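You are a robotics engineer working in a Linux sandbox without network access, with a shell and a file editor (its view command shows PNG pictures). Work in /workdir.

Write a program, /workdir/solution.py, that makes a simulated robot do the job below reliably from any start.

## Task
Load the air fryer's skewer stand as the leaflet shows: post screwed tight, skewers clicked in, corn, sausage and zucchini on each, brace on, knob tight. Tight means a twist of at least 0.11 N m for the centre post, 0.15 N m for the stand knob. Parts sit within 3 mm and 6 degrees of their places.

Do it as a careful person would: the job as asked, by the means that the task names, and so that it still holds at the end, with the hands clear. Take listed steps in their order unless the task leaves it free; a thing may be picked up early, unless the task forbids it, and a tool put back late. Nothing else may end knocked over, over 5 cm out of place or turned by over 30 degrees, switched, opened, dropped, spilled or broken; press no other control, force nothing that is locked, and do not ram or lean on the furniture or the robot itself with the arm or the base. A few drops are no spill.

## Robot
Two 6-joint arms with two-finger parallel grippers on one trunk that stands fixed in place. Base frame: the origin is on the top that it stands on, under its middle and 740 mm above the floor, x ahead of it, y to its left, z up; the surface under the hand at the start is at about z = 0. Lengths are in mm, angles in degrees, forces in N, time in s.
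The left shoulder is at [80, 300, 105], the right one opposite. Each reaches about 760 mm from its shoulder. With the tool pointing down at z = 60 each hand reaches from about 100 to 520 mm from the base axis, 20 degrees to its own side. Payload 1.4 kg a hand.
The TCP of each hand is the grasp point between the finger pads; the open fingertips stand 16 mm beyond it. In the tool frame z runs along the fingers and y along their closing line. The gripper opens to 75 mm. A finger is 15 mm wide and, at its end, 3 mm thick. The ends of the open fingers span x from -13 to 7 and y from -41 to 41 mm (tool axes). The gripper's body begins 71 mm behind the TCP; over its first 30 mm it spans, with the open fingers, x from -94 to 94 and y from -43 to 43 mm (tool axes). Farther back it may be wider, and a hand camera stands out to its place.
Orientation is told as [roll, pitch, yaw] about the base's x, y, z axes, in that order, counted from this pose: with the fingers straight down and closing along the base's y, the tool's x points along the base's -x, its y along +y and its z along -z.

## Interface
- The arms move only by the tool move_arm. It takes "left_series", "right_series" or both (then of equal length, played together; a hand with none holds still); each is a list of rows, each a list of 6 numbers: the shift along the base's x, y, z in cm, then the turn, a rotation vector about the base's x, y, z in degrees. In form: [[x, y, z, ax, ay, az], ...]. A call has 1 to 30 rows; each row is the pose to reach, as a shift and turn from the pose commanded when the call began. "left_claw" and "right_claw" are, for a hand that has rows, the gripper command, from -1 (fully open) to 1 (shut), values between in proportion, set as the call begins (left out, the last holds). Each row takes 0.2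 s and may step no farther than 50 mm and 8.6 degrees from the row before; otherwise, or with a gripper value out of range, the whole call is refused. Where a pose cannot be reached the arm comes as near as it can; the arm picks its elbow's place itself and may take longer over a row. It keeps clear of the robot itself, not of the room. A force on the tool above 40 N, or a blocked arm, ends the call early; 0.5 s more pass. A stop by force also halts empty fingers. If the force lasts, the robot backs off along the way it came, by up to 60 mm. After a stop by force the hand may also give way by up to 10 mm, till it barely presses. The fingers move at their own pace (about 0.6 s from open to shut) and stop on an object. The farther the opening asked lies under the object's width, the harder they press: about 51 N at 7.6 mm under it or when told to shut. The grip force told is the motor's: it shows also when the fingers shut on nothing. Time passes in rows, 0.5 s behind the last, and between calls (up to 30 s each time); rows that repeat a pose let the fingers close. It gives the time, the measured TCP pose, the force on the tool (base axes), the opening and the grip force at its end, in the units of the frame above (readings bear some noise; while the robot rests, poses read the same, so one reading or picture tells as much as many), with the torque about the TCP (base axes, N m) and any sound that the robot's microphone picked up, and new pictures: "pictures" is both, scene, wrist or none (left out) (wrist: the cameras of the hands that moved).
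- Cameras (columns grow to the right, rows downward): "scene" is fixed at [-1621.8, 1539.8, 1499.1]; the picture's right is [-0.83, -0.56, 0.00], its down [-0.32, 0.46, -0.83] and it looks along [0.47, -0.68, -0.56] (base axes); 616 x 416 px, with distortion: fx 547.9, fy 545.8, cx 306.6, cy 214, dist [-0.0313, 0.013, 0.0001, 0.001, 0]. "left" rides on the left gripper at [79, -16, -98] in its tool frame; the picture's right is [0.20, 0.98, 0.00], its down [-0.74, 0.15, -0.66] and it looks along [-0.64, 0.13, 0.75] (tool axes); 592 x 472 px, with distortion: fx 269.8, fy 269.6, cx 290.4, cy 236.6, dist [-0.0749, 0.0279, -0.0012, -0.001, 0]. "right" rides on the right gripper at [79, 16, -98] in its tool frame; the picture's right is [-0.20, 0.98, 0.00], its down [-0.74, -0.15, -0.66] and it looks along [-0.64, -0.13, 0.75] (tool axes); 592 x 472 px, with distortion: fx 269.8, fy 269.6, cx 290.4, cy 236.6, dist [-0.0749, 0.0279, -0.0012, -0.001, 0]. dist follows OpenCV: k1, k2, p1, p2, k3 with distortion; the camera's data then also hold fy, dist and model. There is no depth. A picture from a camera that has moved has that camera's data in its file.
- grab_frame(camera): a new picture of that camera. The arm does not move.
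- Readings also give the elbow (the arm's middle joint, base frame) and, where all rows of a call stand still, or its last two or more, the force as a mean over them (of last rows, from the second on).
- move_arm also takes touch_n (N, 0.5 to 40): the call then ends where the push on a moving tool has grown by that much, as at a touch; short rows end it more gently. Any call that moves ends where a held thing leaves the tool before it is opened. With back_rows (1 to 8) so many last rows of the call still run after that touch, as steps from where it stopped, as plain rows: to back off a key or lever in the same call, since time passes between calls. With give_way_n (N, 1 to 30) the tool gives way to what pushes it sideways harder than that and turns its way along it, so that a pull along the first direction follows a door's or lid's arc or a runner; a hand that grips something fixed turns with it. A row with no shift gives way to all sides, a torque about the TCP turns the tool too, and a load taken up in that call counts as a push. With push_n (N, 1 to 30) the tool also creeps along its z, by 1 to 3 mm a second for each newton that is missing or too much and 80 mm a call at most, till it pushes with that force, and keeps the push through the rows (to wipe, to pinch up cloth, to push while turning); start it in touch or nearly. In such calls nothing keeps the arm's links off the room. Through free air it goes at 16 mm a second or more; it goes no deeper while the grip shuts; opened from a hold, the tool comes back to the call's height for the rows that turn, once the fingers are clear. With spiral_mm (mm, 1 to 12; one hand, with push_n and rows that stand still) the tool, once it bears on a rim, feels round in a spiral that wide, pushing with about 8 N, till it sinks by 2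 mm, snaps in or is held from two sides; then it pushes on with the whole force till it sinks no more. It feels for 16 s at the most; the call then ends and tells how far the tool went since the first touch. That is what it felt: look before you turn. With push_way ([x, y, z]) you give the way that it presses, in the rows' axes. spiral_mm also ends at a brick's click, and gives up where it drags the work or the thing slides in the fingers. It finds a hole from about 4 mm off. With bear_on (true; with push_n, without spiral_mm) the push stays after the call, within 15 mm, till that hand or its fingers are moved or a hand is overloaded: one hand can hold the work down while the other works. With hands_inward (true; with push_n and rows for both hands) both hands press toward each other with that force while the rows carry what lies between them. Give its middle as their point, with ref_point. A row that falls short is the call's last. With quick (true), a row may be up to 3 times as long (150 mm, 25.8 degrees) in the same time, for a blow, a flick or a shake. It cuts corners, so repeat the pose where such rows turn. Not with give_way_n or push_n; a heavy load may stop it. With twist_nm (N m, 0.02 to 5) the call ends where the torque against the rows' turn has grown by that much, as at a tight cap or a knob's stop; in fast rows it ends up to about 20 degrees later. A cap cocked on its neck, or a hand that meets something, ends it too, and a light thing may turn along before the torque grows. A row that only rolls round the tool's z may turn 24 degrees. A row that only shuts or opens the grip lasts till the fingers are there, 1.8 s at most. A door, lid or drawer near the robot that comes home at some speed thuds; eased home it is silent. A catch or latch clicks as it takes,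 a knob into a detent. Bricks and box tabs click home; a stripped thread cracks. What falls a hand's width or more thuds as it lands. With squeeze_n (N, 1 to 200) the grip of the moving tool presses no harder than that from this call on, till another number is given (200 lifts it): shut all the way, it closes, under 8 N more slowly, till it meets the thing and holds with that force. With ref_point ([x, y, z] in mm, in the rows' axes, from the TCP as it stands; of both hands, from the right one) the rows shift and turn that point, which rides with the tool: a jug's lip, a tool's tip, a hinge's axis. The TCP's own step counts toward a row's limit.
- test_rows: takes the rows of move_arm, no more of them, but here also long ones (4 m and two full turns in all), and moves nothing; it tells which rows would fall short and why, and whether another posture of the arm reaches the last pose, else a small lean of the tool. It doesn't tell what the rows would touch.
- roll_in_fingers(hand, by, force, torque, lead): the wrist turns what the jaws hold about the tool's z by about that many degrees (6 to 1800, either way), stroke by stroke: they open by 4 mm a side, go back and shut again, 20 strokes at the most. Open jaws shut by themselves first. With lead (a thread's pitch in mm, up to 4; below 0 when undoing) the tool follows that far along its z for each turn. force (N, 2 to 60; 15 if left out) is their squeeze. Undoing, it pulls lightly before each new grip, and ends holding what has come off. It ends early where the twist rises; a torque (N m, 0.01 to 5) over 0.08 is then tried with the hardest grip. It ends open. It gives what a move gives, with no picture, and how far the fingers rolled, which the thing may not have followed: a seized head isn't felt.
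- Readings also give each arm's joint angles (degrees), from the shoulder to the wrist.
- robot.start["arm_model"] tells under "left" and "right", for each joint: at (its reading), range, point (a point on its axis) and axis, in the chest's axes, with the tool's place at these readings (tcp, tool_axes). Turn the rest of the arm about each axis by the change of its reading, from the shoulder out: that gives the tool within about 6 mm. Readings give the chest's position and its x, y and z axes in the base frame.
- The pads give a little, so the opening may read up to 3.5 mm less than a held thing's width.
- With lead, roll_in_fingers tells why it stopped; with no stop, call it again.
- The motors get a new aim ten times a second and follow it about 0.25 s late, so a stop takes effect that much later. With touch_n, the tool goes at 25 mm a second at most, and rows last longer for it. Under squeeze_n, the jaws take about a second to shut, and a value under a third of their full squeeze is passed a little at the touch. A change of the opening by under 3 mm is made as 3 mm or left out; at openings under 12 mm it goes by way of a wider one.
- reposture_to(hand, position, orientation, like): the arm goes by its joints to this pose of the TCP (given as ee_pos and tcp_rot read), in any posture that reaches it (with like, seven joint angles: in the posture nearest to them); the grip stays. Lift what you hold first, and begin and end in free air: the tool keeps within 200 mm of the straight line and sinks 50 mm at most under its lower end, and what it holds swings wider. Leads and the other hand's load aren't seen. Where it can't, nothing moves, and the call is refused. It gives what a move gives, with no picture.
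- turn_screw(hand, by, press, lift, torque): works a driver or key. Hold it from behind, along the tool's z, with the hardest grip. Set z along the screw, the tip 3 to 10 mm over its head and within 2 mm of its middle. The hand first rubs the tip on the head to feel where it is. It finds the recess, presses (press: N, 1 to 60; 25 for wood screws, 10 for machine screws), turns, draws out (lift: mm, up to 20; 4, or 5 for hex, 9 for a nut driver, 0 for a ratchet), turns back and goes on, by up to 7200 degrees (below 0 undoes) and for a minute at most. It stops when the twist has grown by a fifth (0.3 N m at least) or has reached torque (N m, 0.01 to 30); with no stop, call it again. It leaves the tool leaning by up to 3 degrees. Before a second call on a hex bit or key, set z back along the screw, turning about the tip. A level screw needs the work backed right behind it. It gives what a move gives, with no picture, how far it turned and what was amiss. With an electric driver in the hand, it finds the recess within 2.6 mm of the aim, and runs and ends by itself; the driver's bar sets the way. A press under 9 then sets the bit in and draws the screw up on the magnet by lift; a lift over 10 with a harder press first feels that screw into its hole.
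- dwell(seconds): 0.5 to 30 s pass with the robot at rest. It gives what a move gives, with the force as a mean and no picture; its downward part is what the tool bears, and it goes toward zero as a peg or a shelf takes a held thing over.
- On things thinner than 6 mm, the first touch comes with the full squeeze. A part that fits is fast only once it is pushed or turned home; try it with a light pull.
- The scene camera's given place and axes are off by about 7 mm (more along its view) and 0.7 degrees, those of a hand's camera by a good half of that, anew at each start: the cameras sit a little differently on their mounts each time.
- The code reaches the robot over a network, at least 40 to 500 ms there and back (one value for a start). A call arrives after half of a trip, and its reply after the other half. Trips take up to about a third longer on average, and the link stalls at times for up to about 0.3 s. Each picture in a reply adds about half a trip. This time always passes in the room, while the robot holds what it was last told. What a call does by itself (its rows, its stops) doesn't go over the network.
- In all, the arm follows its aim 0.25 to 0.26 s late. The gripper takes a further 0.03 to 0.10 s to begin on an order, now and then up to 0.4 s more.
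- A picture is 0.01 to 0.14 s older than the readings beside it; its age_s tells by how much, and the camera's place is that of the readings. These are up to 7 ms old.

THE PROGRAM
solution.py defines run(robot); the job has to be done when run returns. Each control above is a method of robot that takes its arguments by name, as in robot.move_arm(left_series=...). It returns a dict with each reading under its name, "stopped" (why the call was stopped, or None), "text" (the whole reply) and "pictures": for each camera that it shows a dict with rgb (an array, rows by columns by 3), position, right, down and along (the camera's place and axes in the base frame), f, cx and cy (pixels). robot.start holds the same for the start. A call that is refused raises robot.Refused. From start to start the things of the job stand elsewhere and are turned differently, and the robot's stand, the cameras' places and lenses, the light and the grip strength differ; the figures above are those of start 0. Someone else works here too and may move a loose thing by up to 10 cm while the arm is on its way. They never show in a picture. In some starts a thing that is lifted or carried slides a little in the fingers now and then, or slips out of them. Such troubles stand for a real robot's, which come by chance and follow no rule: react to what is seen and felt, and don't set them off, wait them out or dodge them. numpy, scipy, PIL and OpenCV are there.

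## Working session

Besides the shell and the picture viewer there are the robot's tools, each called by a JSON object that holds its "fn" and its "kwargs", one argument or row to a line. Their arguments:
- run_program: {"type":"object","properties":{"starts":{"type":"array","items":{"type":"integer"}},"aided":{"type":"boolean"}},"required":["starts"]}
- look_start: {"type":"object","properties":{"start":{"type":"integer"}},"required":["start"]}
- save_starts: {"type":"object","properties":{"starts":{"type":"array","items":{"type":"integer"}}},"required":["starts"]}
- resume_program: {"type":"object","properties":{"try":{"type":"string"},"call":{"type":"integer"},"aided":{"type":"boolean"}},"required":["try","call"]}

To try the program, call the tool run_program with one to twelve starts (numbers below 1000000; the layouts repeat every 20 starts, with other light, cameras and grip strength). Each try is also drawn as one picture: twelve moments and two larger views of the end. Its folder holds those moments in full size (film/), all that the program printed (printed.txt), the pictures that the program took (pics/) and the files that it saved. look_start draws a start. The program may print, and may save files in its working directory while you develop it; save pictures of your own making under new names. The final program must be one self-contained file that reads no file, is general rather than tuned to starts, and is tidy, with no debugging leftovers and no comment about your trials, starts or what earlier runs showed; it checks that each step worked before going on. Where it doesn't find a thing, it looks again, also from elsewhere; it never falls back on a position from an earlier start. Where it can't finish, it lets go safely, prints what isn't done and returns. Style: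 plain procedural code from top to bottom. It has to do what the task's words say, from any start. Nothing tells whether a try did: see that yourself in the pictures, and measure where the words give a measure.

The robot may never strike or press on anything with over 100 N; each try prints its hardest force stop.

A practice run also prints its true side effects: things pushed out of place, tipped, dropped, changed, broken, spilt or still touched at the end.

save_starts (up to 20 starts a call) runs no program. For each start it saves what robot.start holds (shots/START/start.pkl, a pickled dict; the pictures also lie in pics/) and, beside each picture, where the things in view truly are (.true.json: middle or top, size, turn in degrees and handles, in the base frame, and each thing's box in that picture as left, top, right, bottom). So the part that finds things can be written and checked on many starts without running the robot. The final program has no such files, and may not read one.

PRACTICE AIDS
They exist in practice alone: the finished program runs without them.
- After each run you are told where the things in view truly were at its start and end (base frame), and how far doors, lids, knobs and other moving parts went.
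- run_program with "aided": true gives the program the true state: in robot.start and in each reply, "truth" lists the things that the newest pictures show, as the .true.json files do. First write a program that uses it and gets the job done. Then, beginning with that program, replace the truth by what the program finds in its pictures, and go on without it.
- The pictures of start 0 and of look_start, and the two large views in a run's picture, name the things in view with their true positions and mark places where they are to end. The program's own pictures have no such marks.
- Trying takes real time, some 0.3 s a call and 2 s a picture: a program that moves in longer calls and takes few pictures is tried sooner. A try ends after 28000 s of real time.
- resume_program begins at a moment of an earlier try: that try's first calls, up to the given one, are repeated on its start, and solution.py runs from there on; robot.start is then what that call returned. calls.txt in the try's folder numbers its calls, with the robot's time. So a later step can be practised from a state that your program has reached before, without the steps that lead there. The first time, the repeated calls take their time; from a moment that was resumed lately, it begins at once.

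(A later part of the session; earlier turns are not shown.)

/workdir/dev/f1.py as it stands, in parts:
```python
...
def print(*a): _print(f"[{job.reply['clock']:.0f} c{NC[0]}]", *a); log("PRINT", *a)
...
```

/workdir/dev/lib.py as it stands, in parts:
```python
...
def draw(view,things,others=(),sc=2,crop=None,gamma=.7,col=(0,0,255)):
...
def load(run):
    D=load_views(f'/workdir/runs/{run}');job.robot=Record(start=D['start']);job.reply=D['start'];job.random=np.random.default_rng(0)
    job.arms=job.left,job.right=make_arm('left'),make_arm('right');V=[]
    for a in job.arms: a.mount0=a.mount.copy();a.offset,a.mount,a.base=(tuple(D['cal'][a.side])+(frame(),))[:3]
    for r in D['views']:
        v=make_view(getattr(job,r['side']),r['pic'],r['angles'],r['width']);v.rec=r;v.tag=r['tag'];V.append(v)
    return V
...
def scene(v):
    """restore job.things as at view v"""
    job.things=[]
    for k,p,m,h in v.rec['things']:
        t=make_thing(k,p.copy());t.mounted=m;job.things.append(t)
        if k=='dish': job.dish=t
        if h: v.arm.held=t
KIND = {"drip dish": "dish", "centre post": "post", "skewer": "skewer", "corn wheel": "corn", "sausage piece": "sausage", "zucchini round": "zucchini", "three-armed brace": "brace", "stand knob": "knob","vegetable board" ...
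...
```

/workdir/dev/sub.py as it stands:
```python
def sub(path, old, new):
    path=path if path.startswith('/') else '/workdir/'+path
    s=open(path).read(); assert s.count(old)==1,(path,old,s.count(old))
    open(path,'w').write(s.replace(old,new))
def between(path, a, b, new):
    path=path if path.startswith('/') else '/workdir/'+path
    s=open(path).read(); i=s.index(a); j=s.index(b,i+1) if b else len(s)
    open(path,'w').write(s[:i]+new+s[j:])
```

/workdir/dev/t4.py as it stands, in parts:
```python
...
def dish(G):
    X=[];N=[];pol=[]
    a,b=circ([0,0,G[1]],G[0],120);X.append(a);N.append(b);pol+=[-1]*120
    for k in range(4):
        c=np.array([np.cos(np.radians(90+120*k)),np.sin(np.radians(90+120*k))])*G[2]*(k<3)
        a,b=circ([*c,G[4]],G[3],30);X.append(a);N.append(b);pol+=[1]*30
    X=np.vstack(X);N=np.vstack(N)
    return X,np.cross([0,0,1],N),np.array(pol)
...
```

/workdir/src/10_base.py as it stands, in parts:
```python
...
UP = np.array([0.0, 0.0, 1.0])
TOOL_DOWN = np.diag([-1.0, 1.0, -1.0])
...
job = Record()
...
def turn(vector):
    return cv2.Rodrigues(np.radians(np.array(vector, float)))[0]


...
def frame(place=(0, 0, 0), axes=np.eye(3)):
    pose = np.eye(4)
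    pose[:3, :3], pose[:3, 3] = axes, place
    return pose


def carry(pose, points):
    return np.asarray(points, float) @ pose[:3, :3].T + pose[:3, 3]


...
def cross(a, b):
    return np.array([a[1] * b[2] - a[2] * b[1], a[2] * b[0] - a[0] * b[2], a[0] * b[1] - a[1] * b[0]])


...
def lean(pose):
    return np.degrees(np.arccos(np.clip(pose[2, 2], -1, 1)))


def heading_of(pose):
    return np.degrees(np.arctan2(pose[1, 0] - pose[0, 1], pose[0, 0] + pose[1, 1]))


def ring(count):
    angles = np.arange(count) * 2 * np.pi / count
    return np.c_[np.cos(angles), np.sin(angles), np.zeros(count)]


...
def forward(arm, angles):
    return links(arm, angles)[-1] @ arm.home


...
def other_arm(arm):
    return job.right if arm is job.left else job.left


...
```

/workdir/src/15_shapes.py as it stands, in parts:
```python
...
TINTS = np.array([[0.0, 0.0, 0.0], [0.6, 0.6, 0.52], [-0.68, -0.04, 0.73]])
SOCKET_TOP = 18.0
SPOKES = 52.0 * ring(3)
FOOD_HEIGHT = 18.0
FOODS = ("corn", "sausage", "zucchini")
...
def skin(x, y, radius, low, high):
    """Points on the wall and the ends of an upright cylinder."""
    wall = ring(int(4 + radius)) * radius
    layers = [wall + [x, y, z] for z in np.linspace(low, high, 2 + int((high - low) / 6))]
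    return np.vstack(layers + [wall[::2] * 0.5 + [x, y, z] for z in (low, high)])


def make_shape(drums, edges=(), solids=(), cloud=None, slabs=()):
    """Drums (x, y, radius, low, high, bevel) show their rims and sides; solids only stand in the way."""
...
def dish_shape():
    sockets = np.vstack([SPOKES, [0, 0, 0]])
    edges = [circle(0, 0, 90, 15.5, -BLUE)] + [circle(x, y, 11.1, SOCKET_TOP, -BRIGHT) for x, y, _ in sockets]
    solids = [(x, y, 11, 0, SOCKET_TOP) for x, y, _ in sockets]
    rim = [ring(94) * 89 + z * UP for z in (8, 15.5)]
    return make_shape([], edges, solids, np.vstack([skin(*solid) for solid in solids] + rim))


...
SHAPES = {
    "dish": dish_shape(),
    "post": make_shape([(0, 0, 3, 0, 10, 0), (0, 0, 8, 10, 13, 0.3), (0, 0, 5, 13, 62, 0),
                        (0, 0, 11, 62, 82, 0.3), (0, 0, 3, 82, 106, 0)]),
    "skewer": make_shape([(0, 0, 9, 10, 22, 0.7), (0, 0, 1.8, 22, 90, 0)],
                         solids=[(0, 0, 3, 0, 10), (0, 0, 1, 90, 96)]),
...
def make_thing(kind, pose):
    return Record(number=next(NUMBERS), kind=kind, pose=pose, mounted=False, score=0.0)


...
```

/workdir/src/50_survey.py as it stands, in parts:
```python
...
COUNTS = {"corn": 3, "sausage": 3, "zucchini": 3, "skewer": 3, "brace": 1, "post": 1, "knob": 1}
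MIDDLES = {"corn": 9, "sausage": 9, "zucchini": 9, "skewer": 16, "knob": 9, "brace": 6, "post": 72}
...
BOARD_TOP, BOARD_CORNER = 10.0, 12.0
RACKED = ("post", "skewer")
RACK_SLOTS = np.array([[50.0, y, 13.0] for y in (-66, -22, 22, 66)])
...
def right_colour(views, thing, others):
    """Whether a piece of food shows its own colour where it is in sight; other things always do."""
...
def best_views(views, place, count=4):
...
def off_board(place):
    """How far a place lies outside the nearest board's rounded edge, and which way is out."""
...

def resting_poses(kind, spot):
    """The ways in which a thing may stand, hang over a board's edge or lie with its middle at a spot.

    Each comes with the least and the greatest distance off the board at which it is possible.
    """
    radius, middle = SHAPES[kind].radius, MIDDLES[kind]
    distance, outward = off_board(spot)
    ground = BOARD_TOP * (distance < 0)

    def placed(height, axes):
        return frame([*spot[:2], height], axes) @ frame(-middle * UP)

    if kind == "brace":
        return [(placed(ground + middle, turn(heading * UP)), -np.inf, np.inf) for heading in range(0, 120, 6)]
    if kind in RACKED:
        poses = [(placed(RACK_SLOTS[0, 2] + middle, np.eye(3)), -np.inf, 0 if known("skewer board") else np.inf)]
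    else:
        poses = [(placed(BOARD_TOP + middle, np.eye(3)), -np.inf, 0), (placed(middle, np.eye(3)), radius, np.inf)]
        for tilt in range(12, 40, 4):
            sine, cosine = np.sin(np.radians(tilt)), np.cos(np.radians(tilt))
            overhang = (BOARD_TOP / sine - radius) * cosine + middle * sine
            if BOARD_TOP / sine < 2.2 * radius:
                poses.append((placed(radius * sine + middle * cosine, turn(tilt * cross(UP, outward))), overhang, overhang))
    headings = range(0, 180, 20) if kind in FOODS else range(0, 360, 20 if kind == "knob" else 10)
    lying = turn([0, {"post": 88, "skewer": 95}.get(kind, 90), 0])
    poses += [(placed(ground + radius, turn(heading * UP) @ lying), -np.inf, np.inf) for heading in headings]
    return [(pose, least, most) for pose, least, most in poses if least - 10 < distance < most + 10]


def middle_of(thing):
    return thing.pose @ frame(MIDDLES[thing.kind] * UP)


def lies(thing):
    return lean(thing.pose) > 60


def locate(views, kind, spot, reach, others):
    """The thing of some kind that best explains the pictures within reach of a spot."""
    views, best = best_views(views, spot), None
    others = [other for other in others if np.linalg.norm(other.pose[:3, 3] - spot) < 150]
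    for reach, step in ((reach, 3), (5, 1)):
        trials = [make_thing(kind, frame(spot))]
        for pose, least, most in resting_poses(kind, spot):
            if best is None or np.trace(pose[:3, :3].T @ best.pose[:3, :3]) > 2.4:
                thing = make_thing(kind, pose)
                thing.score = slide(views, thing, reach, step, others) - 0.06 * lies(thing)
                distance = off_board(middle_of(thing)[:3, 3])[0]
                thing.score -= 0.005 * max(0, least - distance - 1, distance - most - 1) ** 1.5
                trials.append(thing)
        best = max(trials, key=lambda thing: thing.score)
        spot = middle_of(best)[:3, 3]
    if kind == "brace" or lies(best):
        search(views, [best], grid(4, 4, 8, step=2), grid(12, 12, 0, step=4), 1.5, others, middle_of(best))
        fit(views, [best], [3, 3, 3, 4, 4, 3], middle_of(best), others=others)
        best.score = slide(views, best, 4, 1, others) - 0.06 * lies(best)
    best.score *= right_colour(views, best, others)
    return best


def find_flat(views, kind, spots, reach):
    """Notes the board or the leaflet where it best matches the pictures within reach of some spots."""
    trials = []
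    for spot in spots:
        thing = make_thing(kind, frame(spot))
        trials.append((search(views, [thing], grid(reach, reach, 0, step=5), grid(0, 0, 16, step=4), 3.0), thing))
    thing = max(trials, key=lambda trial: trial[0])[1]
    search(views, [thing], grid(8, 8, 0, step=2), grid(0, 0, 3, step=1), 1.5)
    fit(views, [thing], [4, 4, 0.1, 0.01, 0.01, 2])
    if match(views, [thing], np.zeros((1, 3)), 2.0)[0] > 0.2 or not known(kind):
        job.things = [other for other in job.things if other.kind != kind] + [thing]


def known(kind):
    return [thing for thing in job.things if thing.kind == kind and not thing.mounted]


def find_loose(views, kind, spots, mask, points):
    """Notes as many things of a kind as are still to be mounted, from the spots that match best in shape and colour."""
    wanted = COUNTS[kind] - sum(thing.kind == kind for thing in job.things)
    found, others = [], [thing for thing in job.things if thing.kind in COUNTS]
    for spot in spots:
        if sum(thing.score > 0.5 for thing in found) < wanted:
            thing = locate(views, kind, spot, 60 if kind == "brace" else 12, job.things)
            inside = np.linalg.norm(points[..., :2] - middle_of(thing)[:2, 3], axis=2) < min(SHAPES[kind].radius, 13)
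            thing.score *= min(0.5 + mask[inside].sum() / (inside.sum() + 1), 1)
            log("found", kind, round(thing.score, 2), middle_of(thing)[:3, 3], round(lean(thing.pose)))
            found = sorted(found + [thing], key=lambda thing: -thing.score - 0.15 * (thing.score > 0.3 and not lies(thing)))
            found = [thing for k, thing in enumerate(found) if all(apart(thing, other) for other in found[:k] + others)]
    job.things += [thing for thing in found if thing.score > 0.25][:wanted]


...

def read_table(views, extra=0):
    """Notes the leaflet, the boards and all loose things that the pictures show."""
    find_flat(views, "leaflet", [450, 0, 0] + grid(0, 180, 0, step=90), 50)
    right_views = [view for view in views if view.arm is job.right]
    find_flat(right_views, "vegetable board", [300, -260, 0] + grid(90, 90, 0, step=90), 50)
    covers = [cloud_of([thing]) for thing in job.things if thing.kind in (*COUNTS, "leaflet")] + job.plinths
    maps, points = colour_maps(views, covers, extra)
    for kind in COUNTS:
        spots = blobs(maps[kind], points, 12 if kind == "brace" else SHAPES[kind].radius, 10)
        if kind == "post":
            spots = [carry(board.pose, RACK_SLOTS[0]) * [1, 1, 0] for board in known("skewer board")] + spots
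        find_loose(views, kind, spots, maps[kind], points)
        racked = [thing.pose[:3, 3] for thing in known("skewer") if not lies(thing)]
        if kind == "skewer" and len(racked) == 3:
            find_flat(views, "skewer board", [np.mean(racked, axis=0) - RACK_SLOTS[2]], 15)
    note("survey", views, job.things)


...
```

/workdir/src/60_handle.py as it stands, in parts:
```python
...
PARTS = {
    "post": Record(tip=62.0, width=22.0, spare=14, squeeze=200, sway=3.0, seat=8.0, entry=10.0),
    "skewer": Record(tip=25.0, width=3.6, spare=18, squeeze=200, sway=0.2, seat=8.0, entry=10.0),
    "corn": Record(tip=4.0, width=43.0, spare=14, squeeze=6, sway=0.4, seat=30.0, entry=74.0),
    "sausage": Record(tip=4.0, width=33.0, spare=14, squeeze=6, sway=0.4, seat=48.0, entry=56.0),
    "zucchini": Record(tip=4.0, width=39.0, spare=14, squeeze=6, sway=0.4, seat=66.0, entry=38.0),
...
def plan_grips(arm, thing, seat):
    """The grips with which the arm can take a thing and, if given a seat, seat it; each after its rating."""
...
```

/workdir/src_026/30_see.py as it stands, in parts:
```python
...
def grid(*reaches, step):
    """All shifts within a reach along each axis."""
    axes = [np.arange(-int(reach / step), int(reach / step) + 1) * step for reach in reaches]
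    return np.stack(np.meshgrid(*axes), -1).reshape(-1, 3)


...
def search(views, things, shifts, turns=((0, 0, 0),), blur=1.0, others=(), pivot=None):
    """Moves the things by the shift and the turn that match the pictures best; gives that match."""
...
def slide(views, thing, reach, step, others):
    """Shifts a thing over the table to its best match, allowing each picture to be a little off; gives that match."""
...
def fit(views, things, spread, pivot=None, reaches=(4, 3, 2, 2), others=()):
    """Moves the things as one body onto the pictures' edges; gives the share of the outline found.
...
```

```bash
cd /workdir && python3 - <<'E'
exec(open('dev/sub.py').read())
S='src/50_survey.py';H='src/60_handle.py';M='src/70_mount.py';R='src/90_run.py';V='src/20_move.py';B='src/10_base.py';P='src/15_shapes.py'
sub(P,'SOCKET_TOP = 18.0\n','DISH_FLOOR, SOCKET_TOP = 6.0, 18.0\n')
sub(P,'''    return make_shape([], edges, solids, np.vstack([skin(*solid) for solid in solids] + rim))''','''    floor = ([0, 0, DISH_FLOOR / 2], [62, 62, DISH_FLOOR / 2])
    return make_shape([], edges, solids, np.vstack([skin(*solid) for solid in solids] + rim), [floor])''')
between(S,'def resting_poses','def middle_of','''def off_dish(place):
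    return np.linalg.norm((place - job.dish.pose[:3, 3])[:2]) - SHAPES["dish"].radius


def resting_poses(kind, spot):
    """The ways in which a thing may stand, lean on an edge or lie with its middle at a spot.

    Each comes with the least and the greatest distance off the board at which it is possible.
    """
    radius, middle = SHAPES[kind].radius, MIDDLES[kind]
    distance, outward = off_board(spot)
    ground = BOARD_TOP if distance < 0 else DISH_FLOOR * (off_dish(spot) < -5)
    anywhere = (-np.inf, np.inf)

    def placed(height, axes):
        return frame([*spot[:2], height], axes) @ frame(-middle * UP)

    def leaning(floor, tilt, way):
        height = radius * np.sin(np.radians(tilt)) + middle * np.cos(np.radians(tilt))
        return placed(floor + height, turn(tilt * cross(UP, way)))

    if kind == "brace":
        return [(placed(ground + middle, turn(heading * UP)), *anywhere) for heading in range(0, 120, 6)]
    if kind in RACKED:
        poses = [(placed(RACK_SLOTS[0, 2] + middle, np.eye(3)), -np.inf, 0 if known("skewer board") else np.inf)]
    else:
        poses = [(leaning(BOARD_TOP, 0, outward), -np.inf, 0), (leaning(0, 0, outward), radius, np.inf)]
        for tilt in range(12, 40, 4):
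            sine, cosine = np.sin(np.radians(tilt)), np.cos(np.radians(tilt))
            overhang = (BOARD_TOP / sine - radius) * cosine + middle * sine
            if BOARD_TOP / sine < 2.2 * radius:
                poses.append((leaning(0, tilt, outward), overhang, overhang))
        if off_dish(spot) < radius:
            poses += [(leaning(floor, 0, outward), *anywhere) for floor in (DISH_FLOOR, SOCKET_TOP - 1)]
            poses += [(leaning(ground, tilt, way), *anywhere) for tilt in (18, 32, 46) for way in ring(12)]
    headings = range(0, 180, 20) if kind in FOODS else range(0, 360, 20 if kind == "knob" else 10)
    poses += [(placed(ground + radius, turn(heading * UP) @ lying(kind)), *anywhere) for heading in headings]
    return [(pose, least, most) for pose, least, most in poses if least - 10 < distance < most + 10]


def lying(kind):
    return turn([0, {"post": 87, "skewer": 96}.get(kind, 90), 0])


''')
between(S,'def locate(','def find_flat','''def refined(views, thing, others, sway):
    """A better match near a thing's pose: turned and shifted on its ground, and tipped by up to sway."""
    thing, pivot = make_thing(thing.kind, thing.pose), frame(middle_of(thing)[:3, 3])
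    search(views, [thing], grid(4, 4, 0.7 * sway, step=2), grid(sway, sway, 8 * (sway == 0), step=4), 1.5, others, pivot)
    fit(views, [thing], [3, 3, 0.01 + sway / 4, 0.01 + sway / 3, 0.01 + sway / 3, 3], frame(middle_of(thing)[:3, 3]),
        others=others)
    thing.score = slide(views, thing, 4, 1, others) - 0.06 * lies(thing)
    return thing


def locate(views, kind, spot, reach, others):
    """The thing of some kind that best explains the pictures within reach of a spot."""
    views, best = best_views(views, spot), None
    others = [other for other in others if np.linalg.norm(other.pose[:3, 3] - spot) < 150]
    for reach, step in ((reach, 3), (5, 1)):
        trials = [make_thing(kind, frame(spot))]
        for pose, least, most in resting_poses(kind, spot):
            if best is None or np.trace(pose[:3, :3].T @ best.pose[:3, :3]) > 2.4:
                thing = make_thing(kind, pose)
                thing.score = slide(views, thing, reach, step, others) - 0.06 * lies(thing)
                distance = off_board(middle_of(thing)[:3, 3])[0]
                thing.score -= 0.005 * max(0, least - distance - 1, distance - most - 1) ** 1.5
                trials.append(thing)
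        best = max(trials, key=lambda thing: thing.score)
        spot = middle_of(best)[:3, 3]
    if kind == "brace" or lies(best) or off_dish(spot) < SHAPES[kind].radius:
        level = refined(views, best, others, 0)
        tipped = refined(views, level, others, 12)
        best = tipped if tipped.score > level.score + 0.03 else level
    best.score *= right_colour(views, best, others)
    return best


''')
E
cat > dev/v5.py <<'E'
exec(open('/workdir/dev/lib.py').read())
LOG=[]
def log(*a): LOG.append(a)
job.attempt=0
def survey_at(run,call,verbose=False,plan=True):
    V=load(run); V=[v for v in V if v.rec['call']<=call]
    S=[]
    for v in V[::-1]:
        if not any(t[0]=='unseen' for t in v.rec['things']) or len(S)>=14: break
        S.insert(0,v)
    scene(S[-1]); job.left.held=job.right.held=None
    job.things=[t for t in job.things if t.kind!='unseen']
    job.plinths = [grid(40, 100, 0, step=20) + arm.points[0] * [1, 1, 0] for arm in job.arms]
    job.fixed = np.vstack([skin(0, 0, 60, 0, 400)] + [skin(*arm.points[0][:2], 45, 0, 130) for arm in job.arms])[::7]
    LOG.clear(); t0=time.time(); read_table(S)
    L=[]
    for v in S:
        for t in v.rec['truth'] or []:
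            if t['name'] in KIND and not any(o['name']==t['name'] and np.linalg.norm(np.array(o['centre'])-t['centre'])<10 for o in L): L.append(t)
    d=[t for t in L if t['name']=='drip dish'][0]; dish=job.dish.pose
    C=frame([0,0,0],turn([0,0,(heading_of(dish)-d['yaw']-90+60)%120-60]));C[:2,3]=dish[:2,3]-(C[:3,:3]@d['centre'])[:2]
    print(run,call,'t',round(time.time()-t0))
    for t in L:
        k=KIND[t['name']]
        if k not in COUNTS: continue
        c=carry(C,t['centre']); cen=lambda o: carry(o.pose,[0,0,SHAPES[o.kind].height/2])
        cand=[o for o in job.things if o.kind==k]
        o=min(cand,key=lambda o:np.linalg.norm(cen(o)-c)) if cand else None
        odd=off_dish(c)<25 and not (o and o.mounted and np.linalg.norm(cen(o)-c)<16) or 40<t['tilt']<140
        if o is None or np.linalg.norm(cen(o)-c)>24: print('   MISS',k,c.round(),'tilt',t['tilt']); continue
        if odd or verbose:
            print('  ',k,'score',round(float(o.score),2),'at',c.round(),'err',(cen(o)-c).round(1),'lean',round(lean(o.pose)),'/',t['tilt'],end=' ')
            if plan and odd:
                seats=[frame(p+PARTS[k].seat*UP) for p in (SPOKES if COUNTS[k]==3 else [np.zeros(3)])]
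                seat=[s for s in seats if not any(m.mounted and m.kind==k and np.linalg.norm((m.pose-dish@s)[:3,3])<10 for m in job.things)][0]
                for a in job.arms:
                    job.reply=dict(job.reply); oa=other_arm(a); p=forward(oa,np.array([-35.0,-25,95,80,90,0]))
                    job.reply[oa.side+'_ee_pos']=p[:3,3]; job.reply[oa.side+'_tcp_rot']=Rotation.from_matrix(p[:3,:3]@TOOL_DOWN).as_euler('xyz',degrees=True)
                    for s in (seat,None):
                        P=plan_grips(a,o,s); b=max(P,key=lambda p:p[0]) if P else None
                        print('|',a.side[0],'stage' if s is None else 'direct',len(P),(round(float(b[0]),1),round(180-lean(b[2]))) if b else '',end=' ')
            print()
    return S
if __name__=='__main__':
    for a in sys.argv[1:]:
        r,c=a.split(':'); survey_at(r,int(c))
E
python3 dev/v5.py 026_start120:459 026_start120:1264 026_start121:475 026_start121:825 026_start121:1592 026_start121:1882 026_start123:503 026_start123:1164 026_start127:715 026_start118:1058
```

```text
026_start120 459 t 19
   corn score 0.77 at [235.  39.  15.] err [-2.1 -0.5  0. ] lean 0 / 180 | l direct 25 (8.0, 40) | l stage 27 (8.0, 40) | r direct 24 (5.0, 40) | r stage 38 (9.2, 0) 
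026_start120 1264 t 13
   corn score 0.77 at [232.  39.  15.] err [0.2 0.1 0. ] lean 0 / 180 | l direct 1 (1.4, 40) | l stage 1 (2.6, 40) | r direct 3 (2.7, 10) | r stage 3 (4.2, 10) 
   sausage score 0.0 at [258.   1.  39.] err [-1.1  0.1 17.3] lean 0 / 0 Traceback (most recent call last):
  File "/workdir/dev/v5.py", line 46, in <module>
    r,c=a.split(':'); survey_at(r,int(c))
                      ~~~~~~~~~^^^^^^^^^^
  File "/workdir/dev/v5.py", line 35, in survey_at
    seat=[s for s in seats if not any(m.mounted and m.kind==k and np.linalg.norm((m.pose-dish@s)[:3,3])<10 for m in job.things)][0]
         ~~~~~~~~~~~~~~~~~~~~~~~~~~~~~~~~~~~~~~~~~~~~~~~~~~~~~~~~~~~~~~~~~~~~~~~~~~~~~~~~~~~~~~~~~~~~~~~~~~~~~~~~~~~~~~~~~~~~~~~^^^
IndexError: list index out of range
```

```bash
cd /workdir && sed -i 's/if plan and odd:/if plan and odd and not o.mounted:/' dev/v5.py && (python3 dev/v5.py 026_start120:1264 026_start121:475 026_start121:825 026_start121:1592 > /tmp/a.txt & python3 dev/v5.py 026_start121:1882 026_start123:503 026_start123:1164 026_start127:715 026_start118:1058 > /tmp/b.txt; wait; cat /tmp/a.txt /tmp/b.txt)
```

```text
026_start120 1264 t 15
   corn score 0.77 at [232.  39.  15.] err [0.2 0.1 0. ] lean 0 / 180 | l direct 1 (1.4, 40) | l stage 1 (2.6, 40) | r direct 3 (2.7, 10) | r stage 3 (4.2, 10) 
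   sausage score 0.0 at [258.   1.  39.] err [-1.1  0.1 17.3] lean 0 / 0 
   zucchini score 0.29 at [273.  61.  25.] err [-4.1  4.3 -0.8] lean 32 / 90 | l direct 0  | l stage 0  | r direct 0  | r stage 0  
026_start121 475 t 30
   corn score 0.68 at [288.  34.  15.] err [ 0.8  0.2 -6. ] lean 0 / 180 | l direct 0  | l stage 0  | r direct 0  | r stage 0  
026_start121 825 t 17
   corn score 0.68 at [288.  34.  15.] err [ 1.2 -0.7  0. ] lean 0 / 180 | l direct 0  | l stage 0  | r direct 0  | r stage 0  
   sausage score 0.63 at [332. -63.  25.] err [ 0.6 -1.7  1. ] lean 0 / 0 | l direct 56 (11.3, 10) | l stage 62 (13.8, 20) | r direct 101 (10.9, 20) | r stage 124 (14.1, 20) 
026_start121 1592 t 14
   corn score 0.69 at [288.  35.  15.] err [ 0.7 -1.7 -0. ] lean 0 / 180 | l direct 0  | l stage 0  | r direct 0  | r stage 0  
   sausage score 0.4 at [348. -76.  16.] err [ 3.7 -2.3 -7. ] lean 0 / 90 | l direct 5 (1.3, 10) | l stage 5 (4.1, 10) | r direct 38 (2.9, 20) | r stage 49 (11.4, 20) 
   zucchini score 0.0 at [250.  48.  57.] err [ 0.2  0.3 17.1] lean 0 / 0 
   zucchini score 0.63 at [298. -70.  23.] err [ 0.4  0.5 -2.3] lean 18 / 151 | l direct 8 (7.5, 20) | l stage 10 (7.9, 20) | r direct 24 (5.9, 60) | r stage 40 (6.5, 20) 
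026_start121 1882 t 12
   corn score 0.63 at [287.  33.  15.] err [ 0.4  0.1 -0. ] lean 0 / 180 | l direct 0  | l stage 0  | r direct 0  | r stage 0  
   sausage score 0.46 at [350. -76.  16.] err [ 1.3 -3.2 -7. ] lean 0 / 90 | l direct 8 (2.1, 10) | l stage 8 (6.6, 10) | r direct 39 (2.8, 20) | r stage 48 (12.3, 30) 
   zucchini score 0.0 at [250.  49.  57.] err [-0.4  0.4 18.2] lean 0 / 0 
   zucchini score 0.74 at [291. -55.  15.] err [ 0.2  0.5 -6. ] lean 0 / 0 | l direct 0  | l stage 0  | r direct 0  | r stage 0  
   MISS knob [222.  -8.  20.] tilt 89
026_start123 503 t 32
   corn score 0.37 at [235.  28.  27.] err [-3.7 -1.4 -1.7] lean 32 / 90 | l direct 17 (5.3, 40) | l stage 24 (5.4, 40) | r direct 12 (1.7, 40) | r stage 18 (3.3, 40) 
026_start123 1164 t 23
   MISS corn [236.  30.  27.] tilt 90
   sausage score 0.0 at [259. -28.  39.] err [-0.2 -0.4 17.6] lean 0 / 0 
   zucchini score 0.71 at [287. -52.  15.] err [ 0.4  0.3 -6.7] lean 10 / 0 | l direct 0  | l stage 0  | r direct 0  | r stage 0  
026_start127 715 t 12
   sausage score 0.39 at [335. -79.  22.] err [ 1.4 -5.1  2.7] lean 4 / 90 | l direct 14 (7.6, 10) | l stage 14 (9.3, 10) | r direct 39 (5.7, 10) | r stage 59 (8.3, 10) 
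026_start118 1058 t 13
```

```bash
cd /workdir && cat > dev/v6.py <<'E'
import sys; A=sys.argv[1:]; sys.argv=sys.argv[:1]
__name__='x'; exec(open('/workdir/dev/v5.py').read())
ims=[]
for a in A:
    r,c,k,x,y=a.split(':'); S=survey_at(r,int(c),plan=False); spot=np.array([float(x),float(y),0])
    for l in LOG:
        if l[0]=='found' and l[1]==k: print('  ',*l)
    job.things=[t for t in job.things if t.mounted or t.kind not in COUNTS]
    views=best_views(S,spot); others=[o for o in job.things if np.linalg.norm(o.pose[:3,3]-spot)<150]
    T=[]
    for pose,least,most in resting_poses(k,spot):
        t=make_thing(k,pose); t.score=slide(views,t,12,3,others); T.append(t)
    T.sort(key=lambda t:-t.score)
    print([(round(float(t.score),2),round(lean(t.pose))) for t in T[:8]], [(round(float(t.score),2),middle_of(t)[:3,3].round()) for t in T if lies(t)][:2])
    b=[t for t in T if lies(t)][0]; b=refined(views,b,others,0); print('refined',b.score,middle_of(b)[:3,3])
    row=[draw(v,[b],others,sc=3,crop=(300,300)) for v in views]; row+= [row[0]*0]*(4-len(row)); ims.append(np.hstack(row))
cv2.imwrite('/tmp/m.png',np.vstack(ims))
E
python3 dev/v6.py 026_start123:503:corn:235:28 026_start127:715:sausage:335:-79 026_start121:1882:knob:222:-8
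```

```text
026_start123 503 t 27
   corn score 0.37 at [235.  28.  27.] err [-3.7 -1.4 -1.7] lean 32 / 90 
   found corn 0.74 [ 243. -379.    9.] 0
   found corn 0.5 [234.58  28.65  28.  ] 90
   found corn 0.48 [ 242. -383.    9.] 0
   found corn 0.32 [ 246. -373.    9.] 0
   found corn 0.66 [ 243. -381.    9.] 0
   found corn 0.26 [ 235. -379.    9.] 0
   found corn 0.0 [226.27  26.94  21.36] 18
   found corn 0.3 [ 249. -378.    9.] 0
   found corn 0.37 [231.8   26.5   25.29] 32
[(0.4, 90), (0.32, 18), (0.32, 0), (0.31, 18), (0.3, 18), (0.3, 32), (0.3, 18), (0.3, 0)] [(0.4, array([235.,  28.,  28.])), (0.26, array([232.,  28.,  28.]))]
refined 0.49806201696395874 [234.58  28.65  28.  ]
026_start127 715 t 13
   sausage score 0.39 at [335. -79.  22.] err [ 1.4 -5.1  2.7] lean 4 / 90 
   found sausage 0.52 [ 236.   -393.     14.27] 20
   found sausage 0.39 [336.85 -84.32  24.7 ] 4
[(0.32, 18), (0.32, 90), (0.3, 32), (0.3, 32), (0.3, 0), (0.29, 0), (0.29, 46), (0.29, 18)] [(0.32, array([335., -79.,  23.])), (0.24, array([335., -79.,  23.]))]
refined 0.40032148599624634 [334.84 -79.49  23.  ]
026_start121 1882 t 10
   corn score 0.63 at [287.  33.  15.] err [ 0.4  0.1 -0. ] lean 0 / 180 
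   sausage score 0.46 at [350. -76.  16.] err [ 1.3 -3.2 -7. ] lean 0 / 90 
   zucchini score 0.0 at [250.  49.  57.] err [-0.4  0.4 18.2] lean 0 / 0 
   zucchini score 0.74 at [291. -55.  15.] err [ 0.2  0.5 -6. ] lean 0 / 0 
   MISS knob [222.  -8.  20.] tilt 89
[(0.32, 0), (0.3, 0), (0.29, 18), (0.29, 18), (0.28, 18), (0.28, 90), (0.28, 90), (0.28, 18)] [(0.28, array([222.,  -8.,  21.])), (0.28, array([222.,  -8.,  21.]))]
refined 0.3981740200519562 [220.11  -9.81  21.  ]
```

View /tmp/m.png

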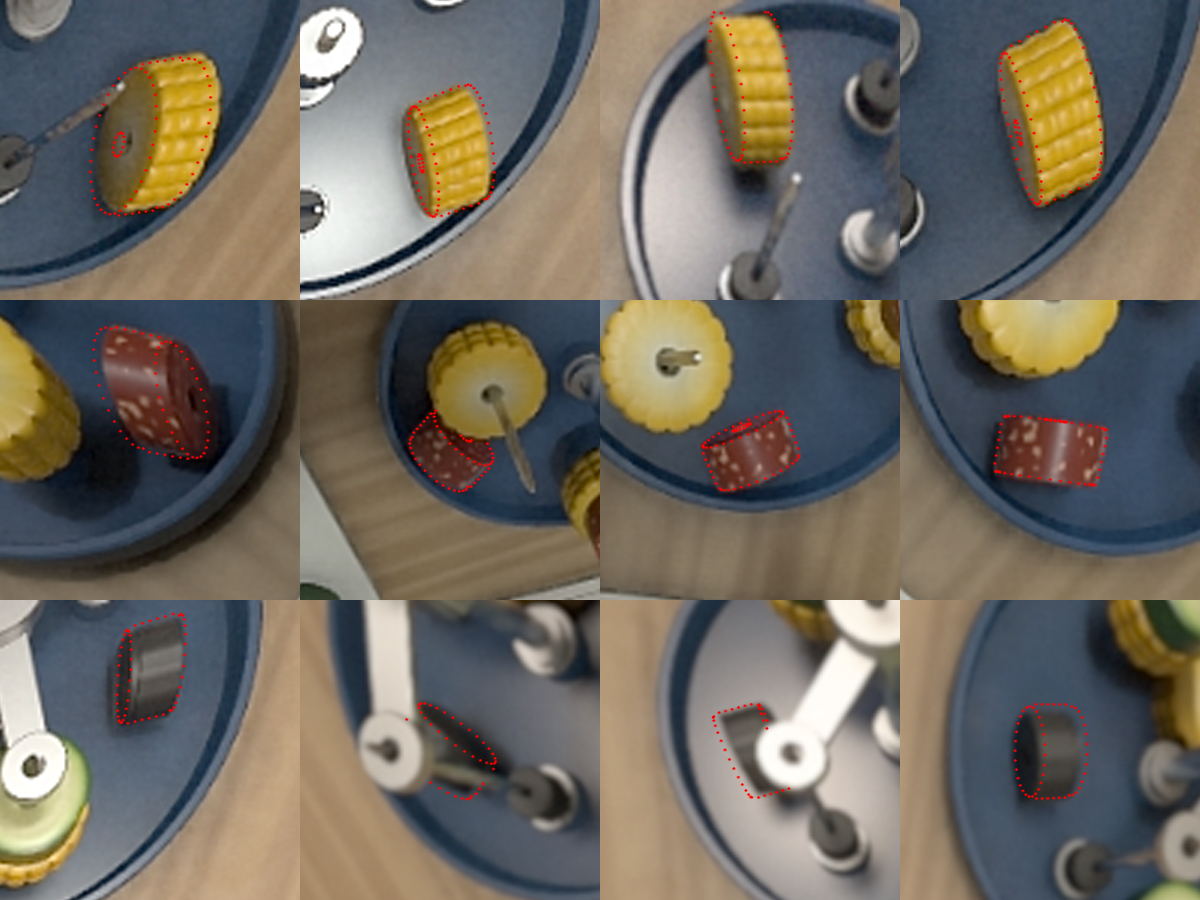

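```bash
cd /workdir && python3 - <<'E'
exec(open('dev/sub.py').read())
S='src/50_survey.py';H='src/60_handle.py';M='src/70_mount.py';R='src/90_run.py';V='src/20_move.py';B='src/10_base.py';P='src/15_shapes.py'
sub(S,'''        poses = [(leaning(BOARD_TOP, 0, outward), -np.inf, 0), (leaning(0, 0, outward), radius, np.inf)]
''','''        poses = [(leaning(BOARD_TOP, 0, outward), -np.inf, 0), (leaning(ground % BOARD_TOP, 0, outward), radius, np.inf)]
''')
sub(S,'''            poses += [(leaning(floor, 0, outward), *anywhere) for floor in (DISH_FLOOR, SOCKET_TOP - 1)]
''','''            poses.append((leaning(SOCKET_TOP - 1, 0, outward), *anywhere))
''')
sub(S,'''    ground = BOARD_TOP if distance < 0 else DISH_FLOOR * (off_dish(spot) < -5)
    anywhere = (-np.inf, np.inf)
''','''    floor = DISH_FLOOR * (off_dish(spot) < -5)
    ground, anywhere = BOARD_TOP if distance < 0 else floor, (-np.inf, np.inf)
''')
sub(S,'leaning(ground % BOARD_TOP, 0, outward)','leaning(floor, 0, outward)')
sub(S,'''    def leaning(floor, tilt, way):
        height = radius * np.sin(np.radians(tilt)) + middle * np.cos(np.radians(tilt))
        return placed(floor + height, turn(tilt * cross(UP, way)))
''','''    def leaning(base, tilt, way):
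        height = radius * np.sin(np.radians(tilt)) + middle * np.cos(np.radians(tilt))
        return placed(base + height, turn(tilt * cross(UP, way)))
''')
between(S,'def locate(','def find_flat','''def try_poses(views, kind, spot, reach, step, others, like=None):
    """Things of a kind in all resting poses, or those like one, each at its best within reach of a spot."""
    trials = [make_thing(kind, frame(spot))]
    for pose, least, most in resting_poses(kind, spot):
        if like is None or np.trace(pose[:3, :3].T @ like[:3, :3]) > 2.4:
            thing = make_thing(kind, pose)
            thing.score = slide(views, thing, reach, step, others) - 0.06 * lies(thing)
            distance = off_board(middle_of(thing)[:3, 3])[0]
            thing.score -= 0.005 * max(0, least - distance - 1, distance - most - 1) ** 1.5
            trials.append(thing)
    return sorted(trials, key=lambda thing: -thing.score)


def locate(views, kind, spot, reach, others):
    """The thing of some kind that best explains the pictures within reach of a spot."""
    views, others = best_views(views, spot), [other for other in others if distance_to(other, spot) < 150]
    rough, finalists = try_poses(views, kind, spot, reach, 3, others), []
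    for first in rough[:1] + [thing for thing in rough if lies(thing) != lies(rough[0])][:1]:
        if first.score > rough[0].score - 0.12:
            thing = try_poses(views, kind, middle_of(first)[:3, 3], 5, 1, others, first.pose)[0]
            if kind == "brace" or lies(thing) or off_dish(spot) < SHAPES[kind].radius:
                level = refined(views, thing, others, 0)
                tipped = refined(views, level, others, 12)
                thing = tipped if tipped.score > level.score + 0.03 else level
            finalists.append(thing)
    best = max(finalists, key=lambda thing: thing.score)
    best.score *= right_colour(views, best, others)
    return best


''')
sub(S,'''def lies(thing):''','''def distance_to(thing, place):
    return np.linalg.norm(middle_of(thing)[:3, 3] - place)


def lies(thing):''')
sub(S,'return thing.pose @ frame(MIDDLES[thing.kind] * UP)','return thing.pose @ frame(MIDDLES.get(thing.kind, 0) * UP)')
between(S,'''            found = sorted(found + [thing], key''','def read_table','''            found = sorted(found + [thing], key=lambda thing: -thing.score)
            found = [thing for k, thing in enumerate(found) if all(apart(thing, other) for other in found[:k] + others)]
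    found.sort(key=lambda thing: -thing.score - 0.15 * (thing.score > 0.3 and not lies(thing)))
    job.things += [thing for thing in found if thing.score > 0.25][:wanted]


def apart(thing, other):
    return distance_to(thing, middle_of(other)[:3, 3]) > 15


''')
E
(python3 dev/v5.py 026_start120:1264 026_start121:475 026_start121:825 026_start121:1592 026_start123:503 026_start123:1164 026_start127:715 | grep -v "score 0.0" > /tmp/a.txt & python3 dev/v4.py 0 1 2 3 4 5 6 7 8 9 > /tmp/b.txt; wait; cat /tmp/a.txt; cut -c1-260 /tmp/b.txt)
```

```text
026_start120 1264 t 20
   corn score 0.77 at [232.  39.  15.] err [0.2 0.1 0. ] lean 0 / 180 | l direct 1 (1.4, 40) | l stage 1 (2.6, 40) | r direct 4 (2.7, 10) | r stage 6 (4.2, 10) 
   zucchini score 0.36 at [273.  61.  25.] err [0.6 1.2 1. ] lean 90 / 90 | l direct 0  | l stage 0  | r direct 0  | r stage 0  
026_start121 475 t 33
   corn score 0.66 at [288.  34.  15.] err [ 0.7 -0.6 -0. ] lean 0 / 180 | l direct 0  | l stage 0  | r direct 0  | r stage 0  
026_start121 825 t 22
   corn score 0.68 at [288.  34.  15.] err [ 1.2 -0.7  0. ] lean 0 / 180 | l direct 0  | l stage 0  | r direct 0  | r stage 0  
   sausage score 0.63 at [332. -63.  25.] err [ 0.6 -1.7  1. ] lean 0 / 0 | l direct 56 (11.3, 10) | l stage 62 (13.8, 20) | r direct 101 (10.9, 20) | r stage 124 (14.1, 20) 
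026_start121 1592 t 12
   corn score 0.69 at [288.  35.  15.] err [ 0.7 -1.7 -0. ] lean 0 / 180 | l direct 0  | l stage 0  | r direct 0  | r stage 0  
   sausage score 0.4 at [348. -76.  16.] err [ 3.7 -2.3 -7. ] lean 0 / 90 | l direct 5 (1.3, 10) | l stage 5 (4.1, 10) | r direct 38 (2.9, 20) | r stage 49 (11.4, 20) 
   zucchini score 0.63 at [298. -70.  23.] err [ 0.4  0.5 -2.3] lean 18 / 151 | l direct 8 (7.5, 20) | l stage 10 (7.9, 20) | r direct 24 (5.9, 60) | r stage 40 (6.5, 20) 
026_start123 503 t 24
   corn score 0.51 at [235.  28.  27.] err [-0.9  0.2  1. ] lean 90 / 90 | l direct 0  | l stage 10 (-0.3, 90) | r direct 0  | r stage 2 (-4.2, 120) 
026_start123 1164 t 21
   corn score 0.47 at [236.  30.  27.] err [-2.9 -1.9  1. ] lean 90 / 90 | l direct 0  | l stage 1 (-5.5, 130) | r direct 0  | r stage 0  
   zucchini score 0.71 at [287. -52.  15.] err [ 0.4  0.3 -6.7] lean 10 / 0 | l direct 0  | l stage 0  | r direct 0  | r stage 0  
026_start127 715 t 12
   sausage score 0.39 at [335. -79.  22.] err [ 0.4 -0.4  1. ] lean 90 / 90 | l direct 0  | l stage 4 (1.1, 80) | r direct 0  | r stage 17 (-0.4, 90) 
0 67 n 12 min [('knob', 0.26), ('skewer', 0.4), ('brace', 0.48)] rej [('post', 0.23, 87), ('post', 0.23, 9)] [ 7.5 10. ] ['brace lean 0/0 dz -10', 'MISS post [342. 203.  66.]', 'MISS skewer [346. 335.  61.]', 'MISS skewer [345. 291.  61.]', 'MISS skewer [344. 
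1 69 n 14 min [('skewer', 0.28), ('post', 0.29), ('brace', 0.31)] rej [('skewer', 0.23, 96), ('skewer', 0.21, 0)] [3.3 0.2] ['MISS brace [252. 375.   9.]', 'MISS skewer [327. 295.  61.]', 'MISS skewer [327. 251.  61.]', 'MISS skewer [328. 207.  61.]', 'MISS kn
2 29 n 15 min [('post', 0.37), ('knob', 0.45), ('skewer', 0.52)] rej [('post', 0.19, 87), ('knob', 0.15, 0)] [3.6 0.6] []
3 33 n 15 min [('post', 0.44), ('skewer', 0.46), ('skewer', 0.47)] rej [('skewer', 0.31, 86), ('brace', 0.16, 0)] [4.5 0. ] []
4 28 n 15 min [('post', 0.35), ('skewer', 0.47), ('skewer', 0.48)] rej [('skewer', 0.38, 96), ('skewer', 0.17, 96)] [5.8 0.3] []
5 24 n 15 min [('post', 0.39), ('sausage', 0.5), ('skewer', 0.5)] rej [('brace', 0.15, 0), ('post', 0.15, 87)] [7.6 3.2] []
6 28 n 15 min [('post', 0.37), ('skewer', 0.45), ('sausage', 0.48)] rej [('skewer', 0.29, 96), ('skewer', 0.2, 105)] [9.7 0.7] []
7 27 n 15 min [('post', 0.42), ('skewer', 0.55), ('skewer', 0.55)] rej [('brace', 0.16, 16), ('post', 0.16, 95)] [3.5 0.3] []
8 30 n 15 min [('post', 0.37), ('skewer', 0.52), ('skewer', 0.54)] rej [('post', 0.22, 74), ('post', 0.15, 0)] [4.2 0. ] []
9 25 n 15 min [('post', 0.37), ('skewer', 0.48), ('skewer', 0.5)] rej [('skewer', 0.27, 96), ('skewer', 0.24, 96)] [8.  0.7] []
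mem 401
```

```bash
cd /workdir && mv src src_new && cp -r src_026 src && python3 dev/v4.py 0 1 | cut -c1-260; rm -rf src && mv src_new src; cat > dev/v7.py <<'E'
import sys; A=sys.argv[1:]; sys.argv=sys.argv[:1]
__name__='x'; exec(open('/workdir/dev/v5.py').read())
ims=[]
_ref=refined
for a in A:
    refined=_ref
    r,c,k,x,y=a.split(':'); S=survey_at(r,int(c),plan=False); spot=np.array([float(x),float(y),0])
    for l in LOG:
        if l[0]=='found' and l[1]==k: print('  ',*l)
    job.things=[t for t in job.things if t.mounted or t.kind not in COUNTS]
    views=best_views(S,spot); others=[o for o in job.things if np.linalg.norm(o.pose[:3,3]-spot)<150]
    T=try_poses(views,k,spot,12,3,others)
    print([(round(float(t.score),2),round(lean(t.pose))) for t in T[:8]], [(round(float(t.score),2),middle_of(t)[:3,3].round()) for t in T if lies(t)][:2])
    def refined(v,t,o,s):
        b=_ref(v,t,o,s); print('  refined',s,round(t.score,2),round(lean(t.pose)),middle_of(t)[:3,3],'->',round(b.score,2),round(lean(b.pose)),middle_of(b)[:3,3]); return b
    b=locate(S,k,spot,12,job.things)
    row=[draw(v,[b],others,sc=3,crop=(300,300)) for v in views]; row+= [row[0]*0]*(4-len(row)); ims.append(np.hstack(row))
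cv2.imwrite('/tmp/m.png',np.vstack(ims))
E
python3 dev/v7.py 026_start121:1592:sausage:348:-76 026_start123:1164:zucchini:287:-52
```

```text
0 36 n 12 min [('knob', 0.26), ('skewer', 0.36), ('brace', 0.5)] rej [('post', 0.21, 0), ('skewer', 0.2, 83)] [ 6.2 10. ] ['brace lean 1/0 dz -8', 'MISS post [342. 203.  66.]', 'MISS skewer [346. 335.  61.]', 'MISS skewer [345. 291.  61.]', 'MISS skewer [344. 
1 47 n 12 min [('brace', 0.31), ('skewer', 0.36), ('skewer', 0.41)] rej [('skewer', 0.25, 87), ('skewer', 0.24, 88)] [3.3 0.2] ['MISS brace [252. 375.   9.]', 'MISS skewer [327. 295.  61.]', 'MISS skewer [327. 251.  61.]', 'MISS skewer [328. 207.  61.]', 'MISS
mem 307
026_start121 1592 t 12
   corn score 0.69 at [288.  35.  15.] err [ 0.7 -1.7 -0. ] lean 0 / 180 
   sausage score 0.4 at [348. -76.  16.] err [ 3.7 -2.3 -7. ] lean 0 / 90 
   zucchini score 0.0 at [250.  48.  57.] err [ 0.2  0.3 17.1] lean 0 / 0 
   zucchini score 0.63 at [298. -70.  23.] err [ 0.4  0.5 -2.3] lean 18 / 151 
   found sausage 0.53 [ 409.   -283.     14.27] 20
   found sausage 0.4 [352. -78.   9.] 0
[(0.33, 0), (0.17, 90), (0.17, 90), (0.14, 90), (0.14, 90), (0.13, 90), (0.13, 90), (0.13, 90)] [(0.17, array([345., -85.,  17.])), (0.17, array([345., -85.,  17.]))]
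026_start123 1164 t 17
   corn score 0.47 at [236.  30.  27.] err [-2.9 -1.9  1. ] lean 90 / 90 
   sausage score 0.0 at [259. -28.  39.] err [-0.2 -0.4 17.6] lean 0 / 0 
   zucchini score 0.71 at [287. -52.  15.] err [ 0.4  0.3 -6.7] lean 10 / 0 
   found zucchini 0.71 [287.85 -51.94   8.3 ] 10
[(0.51, 0), (0.49, 18), (0.48, 18), (0.48, 18), (0.47, 18), (0.46, 18), (0.46, 18), (0.46, 18)] [(0.13, array([284., -64.,  26.])), (0.13, array([287., -64.,  26.]))]
  refined 0 0.66 0 [286. -53.  15.] -> 0.67 0 [285.97 -52.52  15.  ]
  refined 12 0.67 0 [285.97 -52.52  15.  ] -> 0.71 10 [287.85 -51.94   8.3 ]
```

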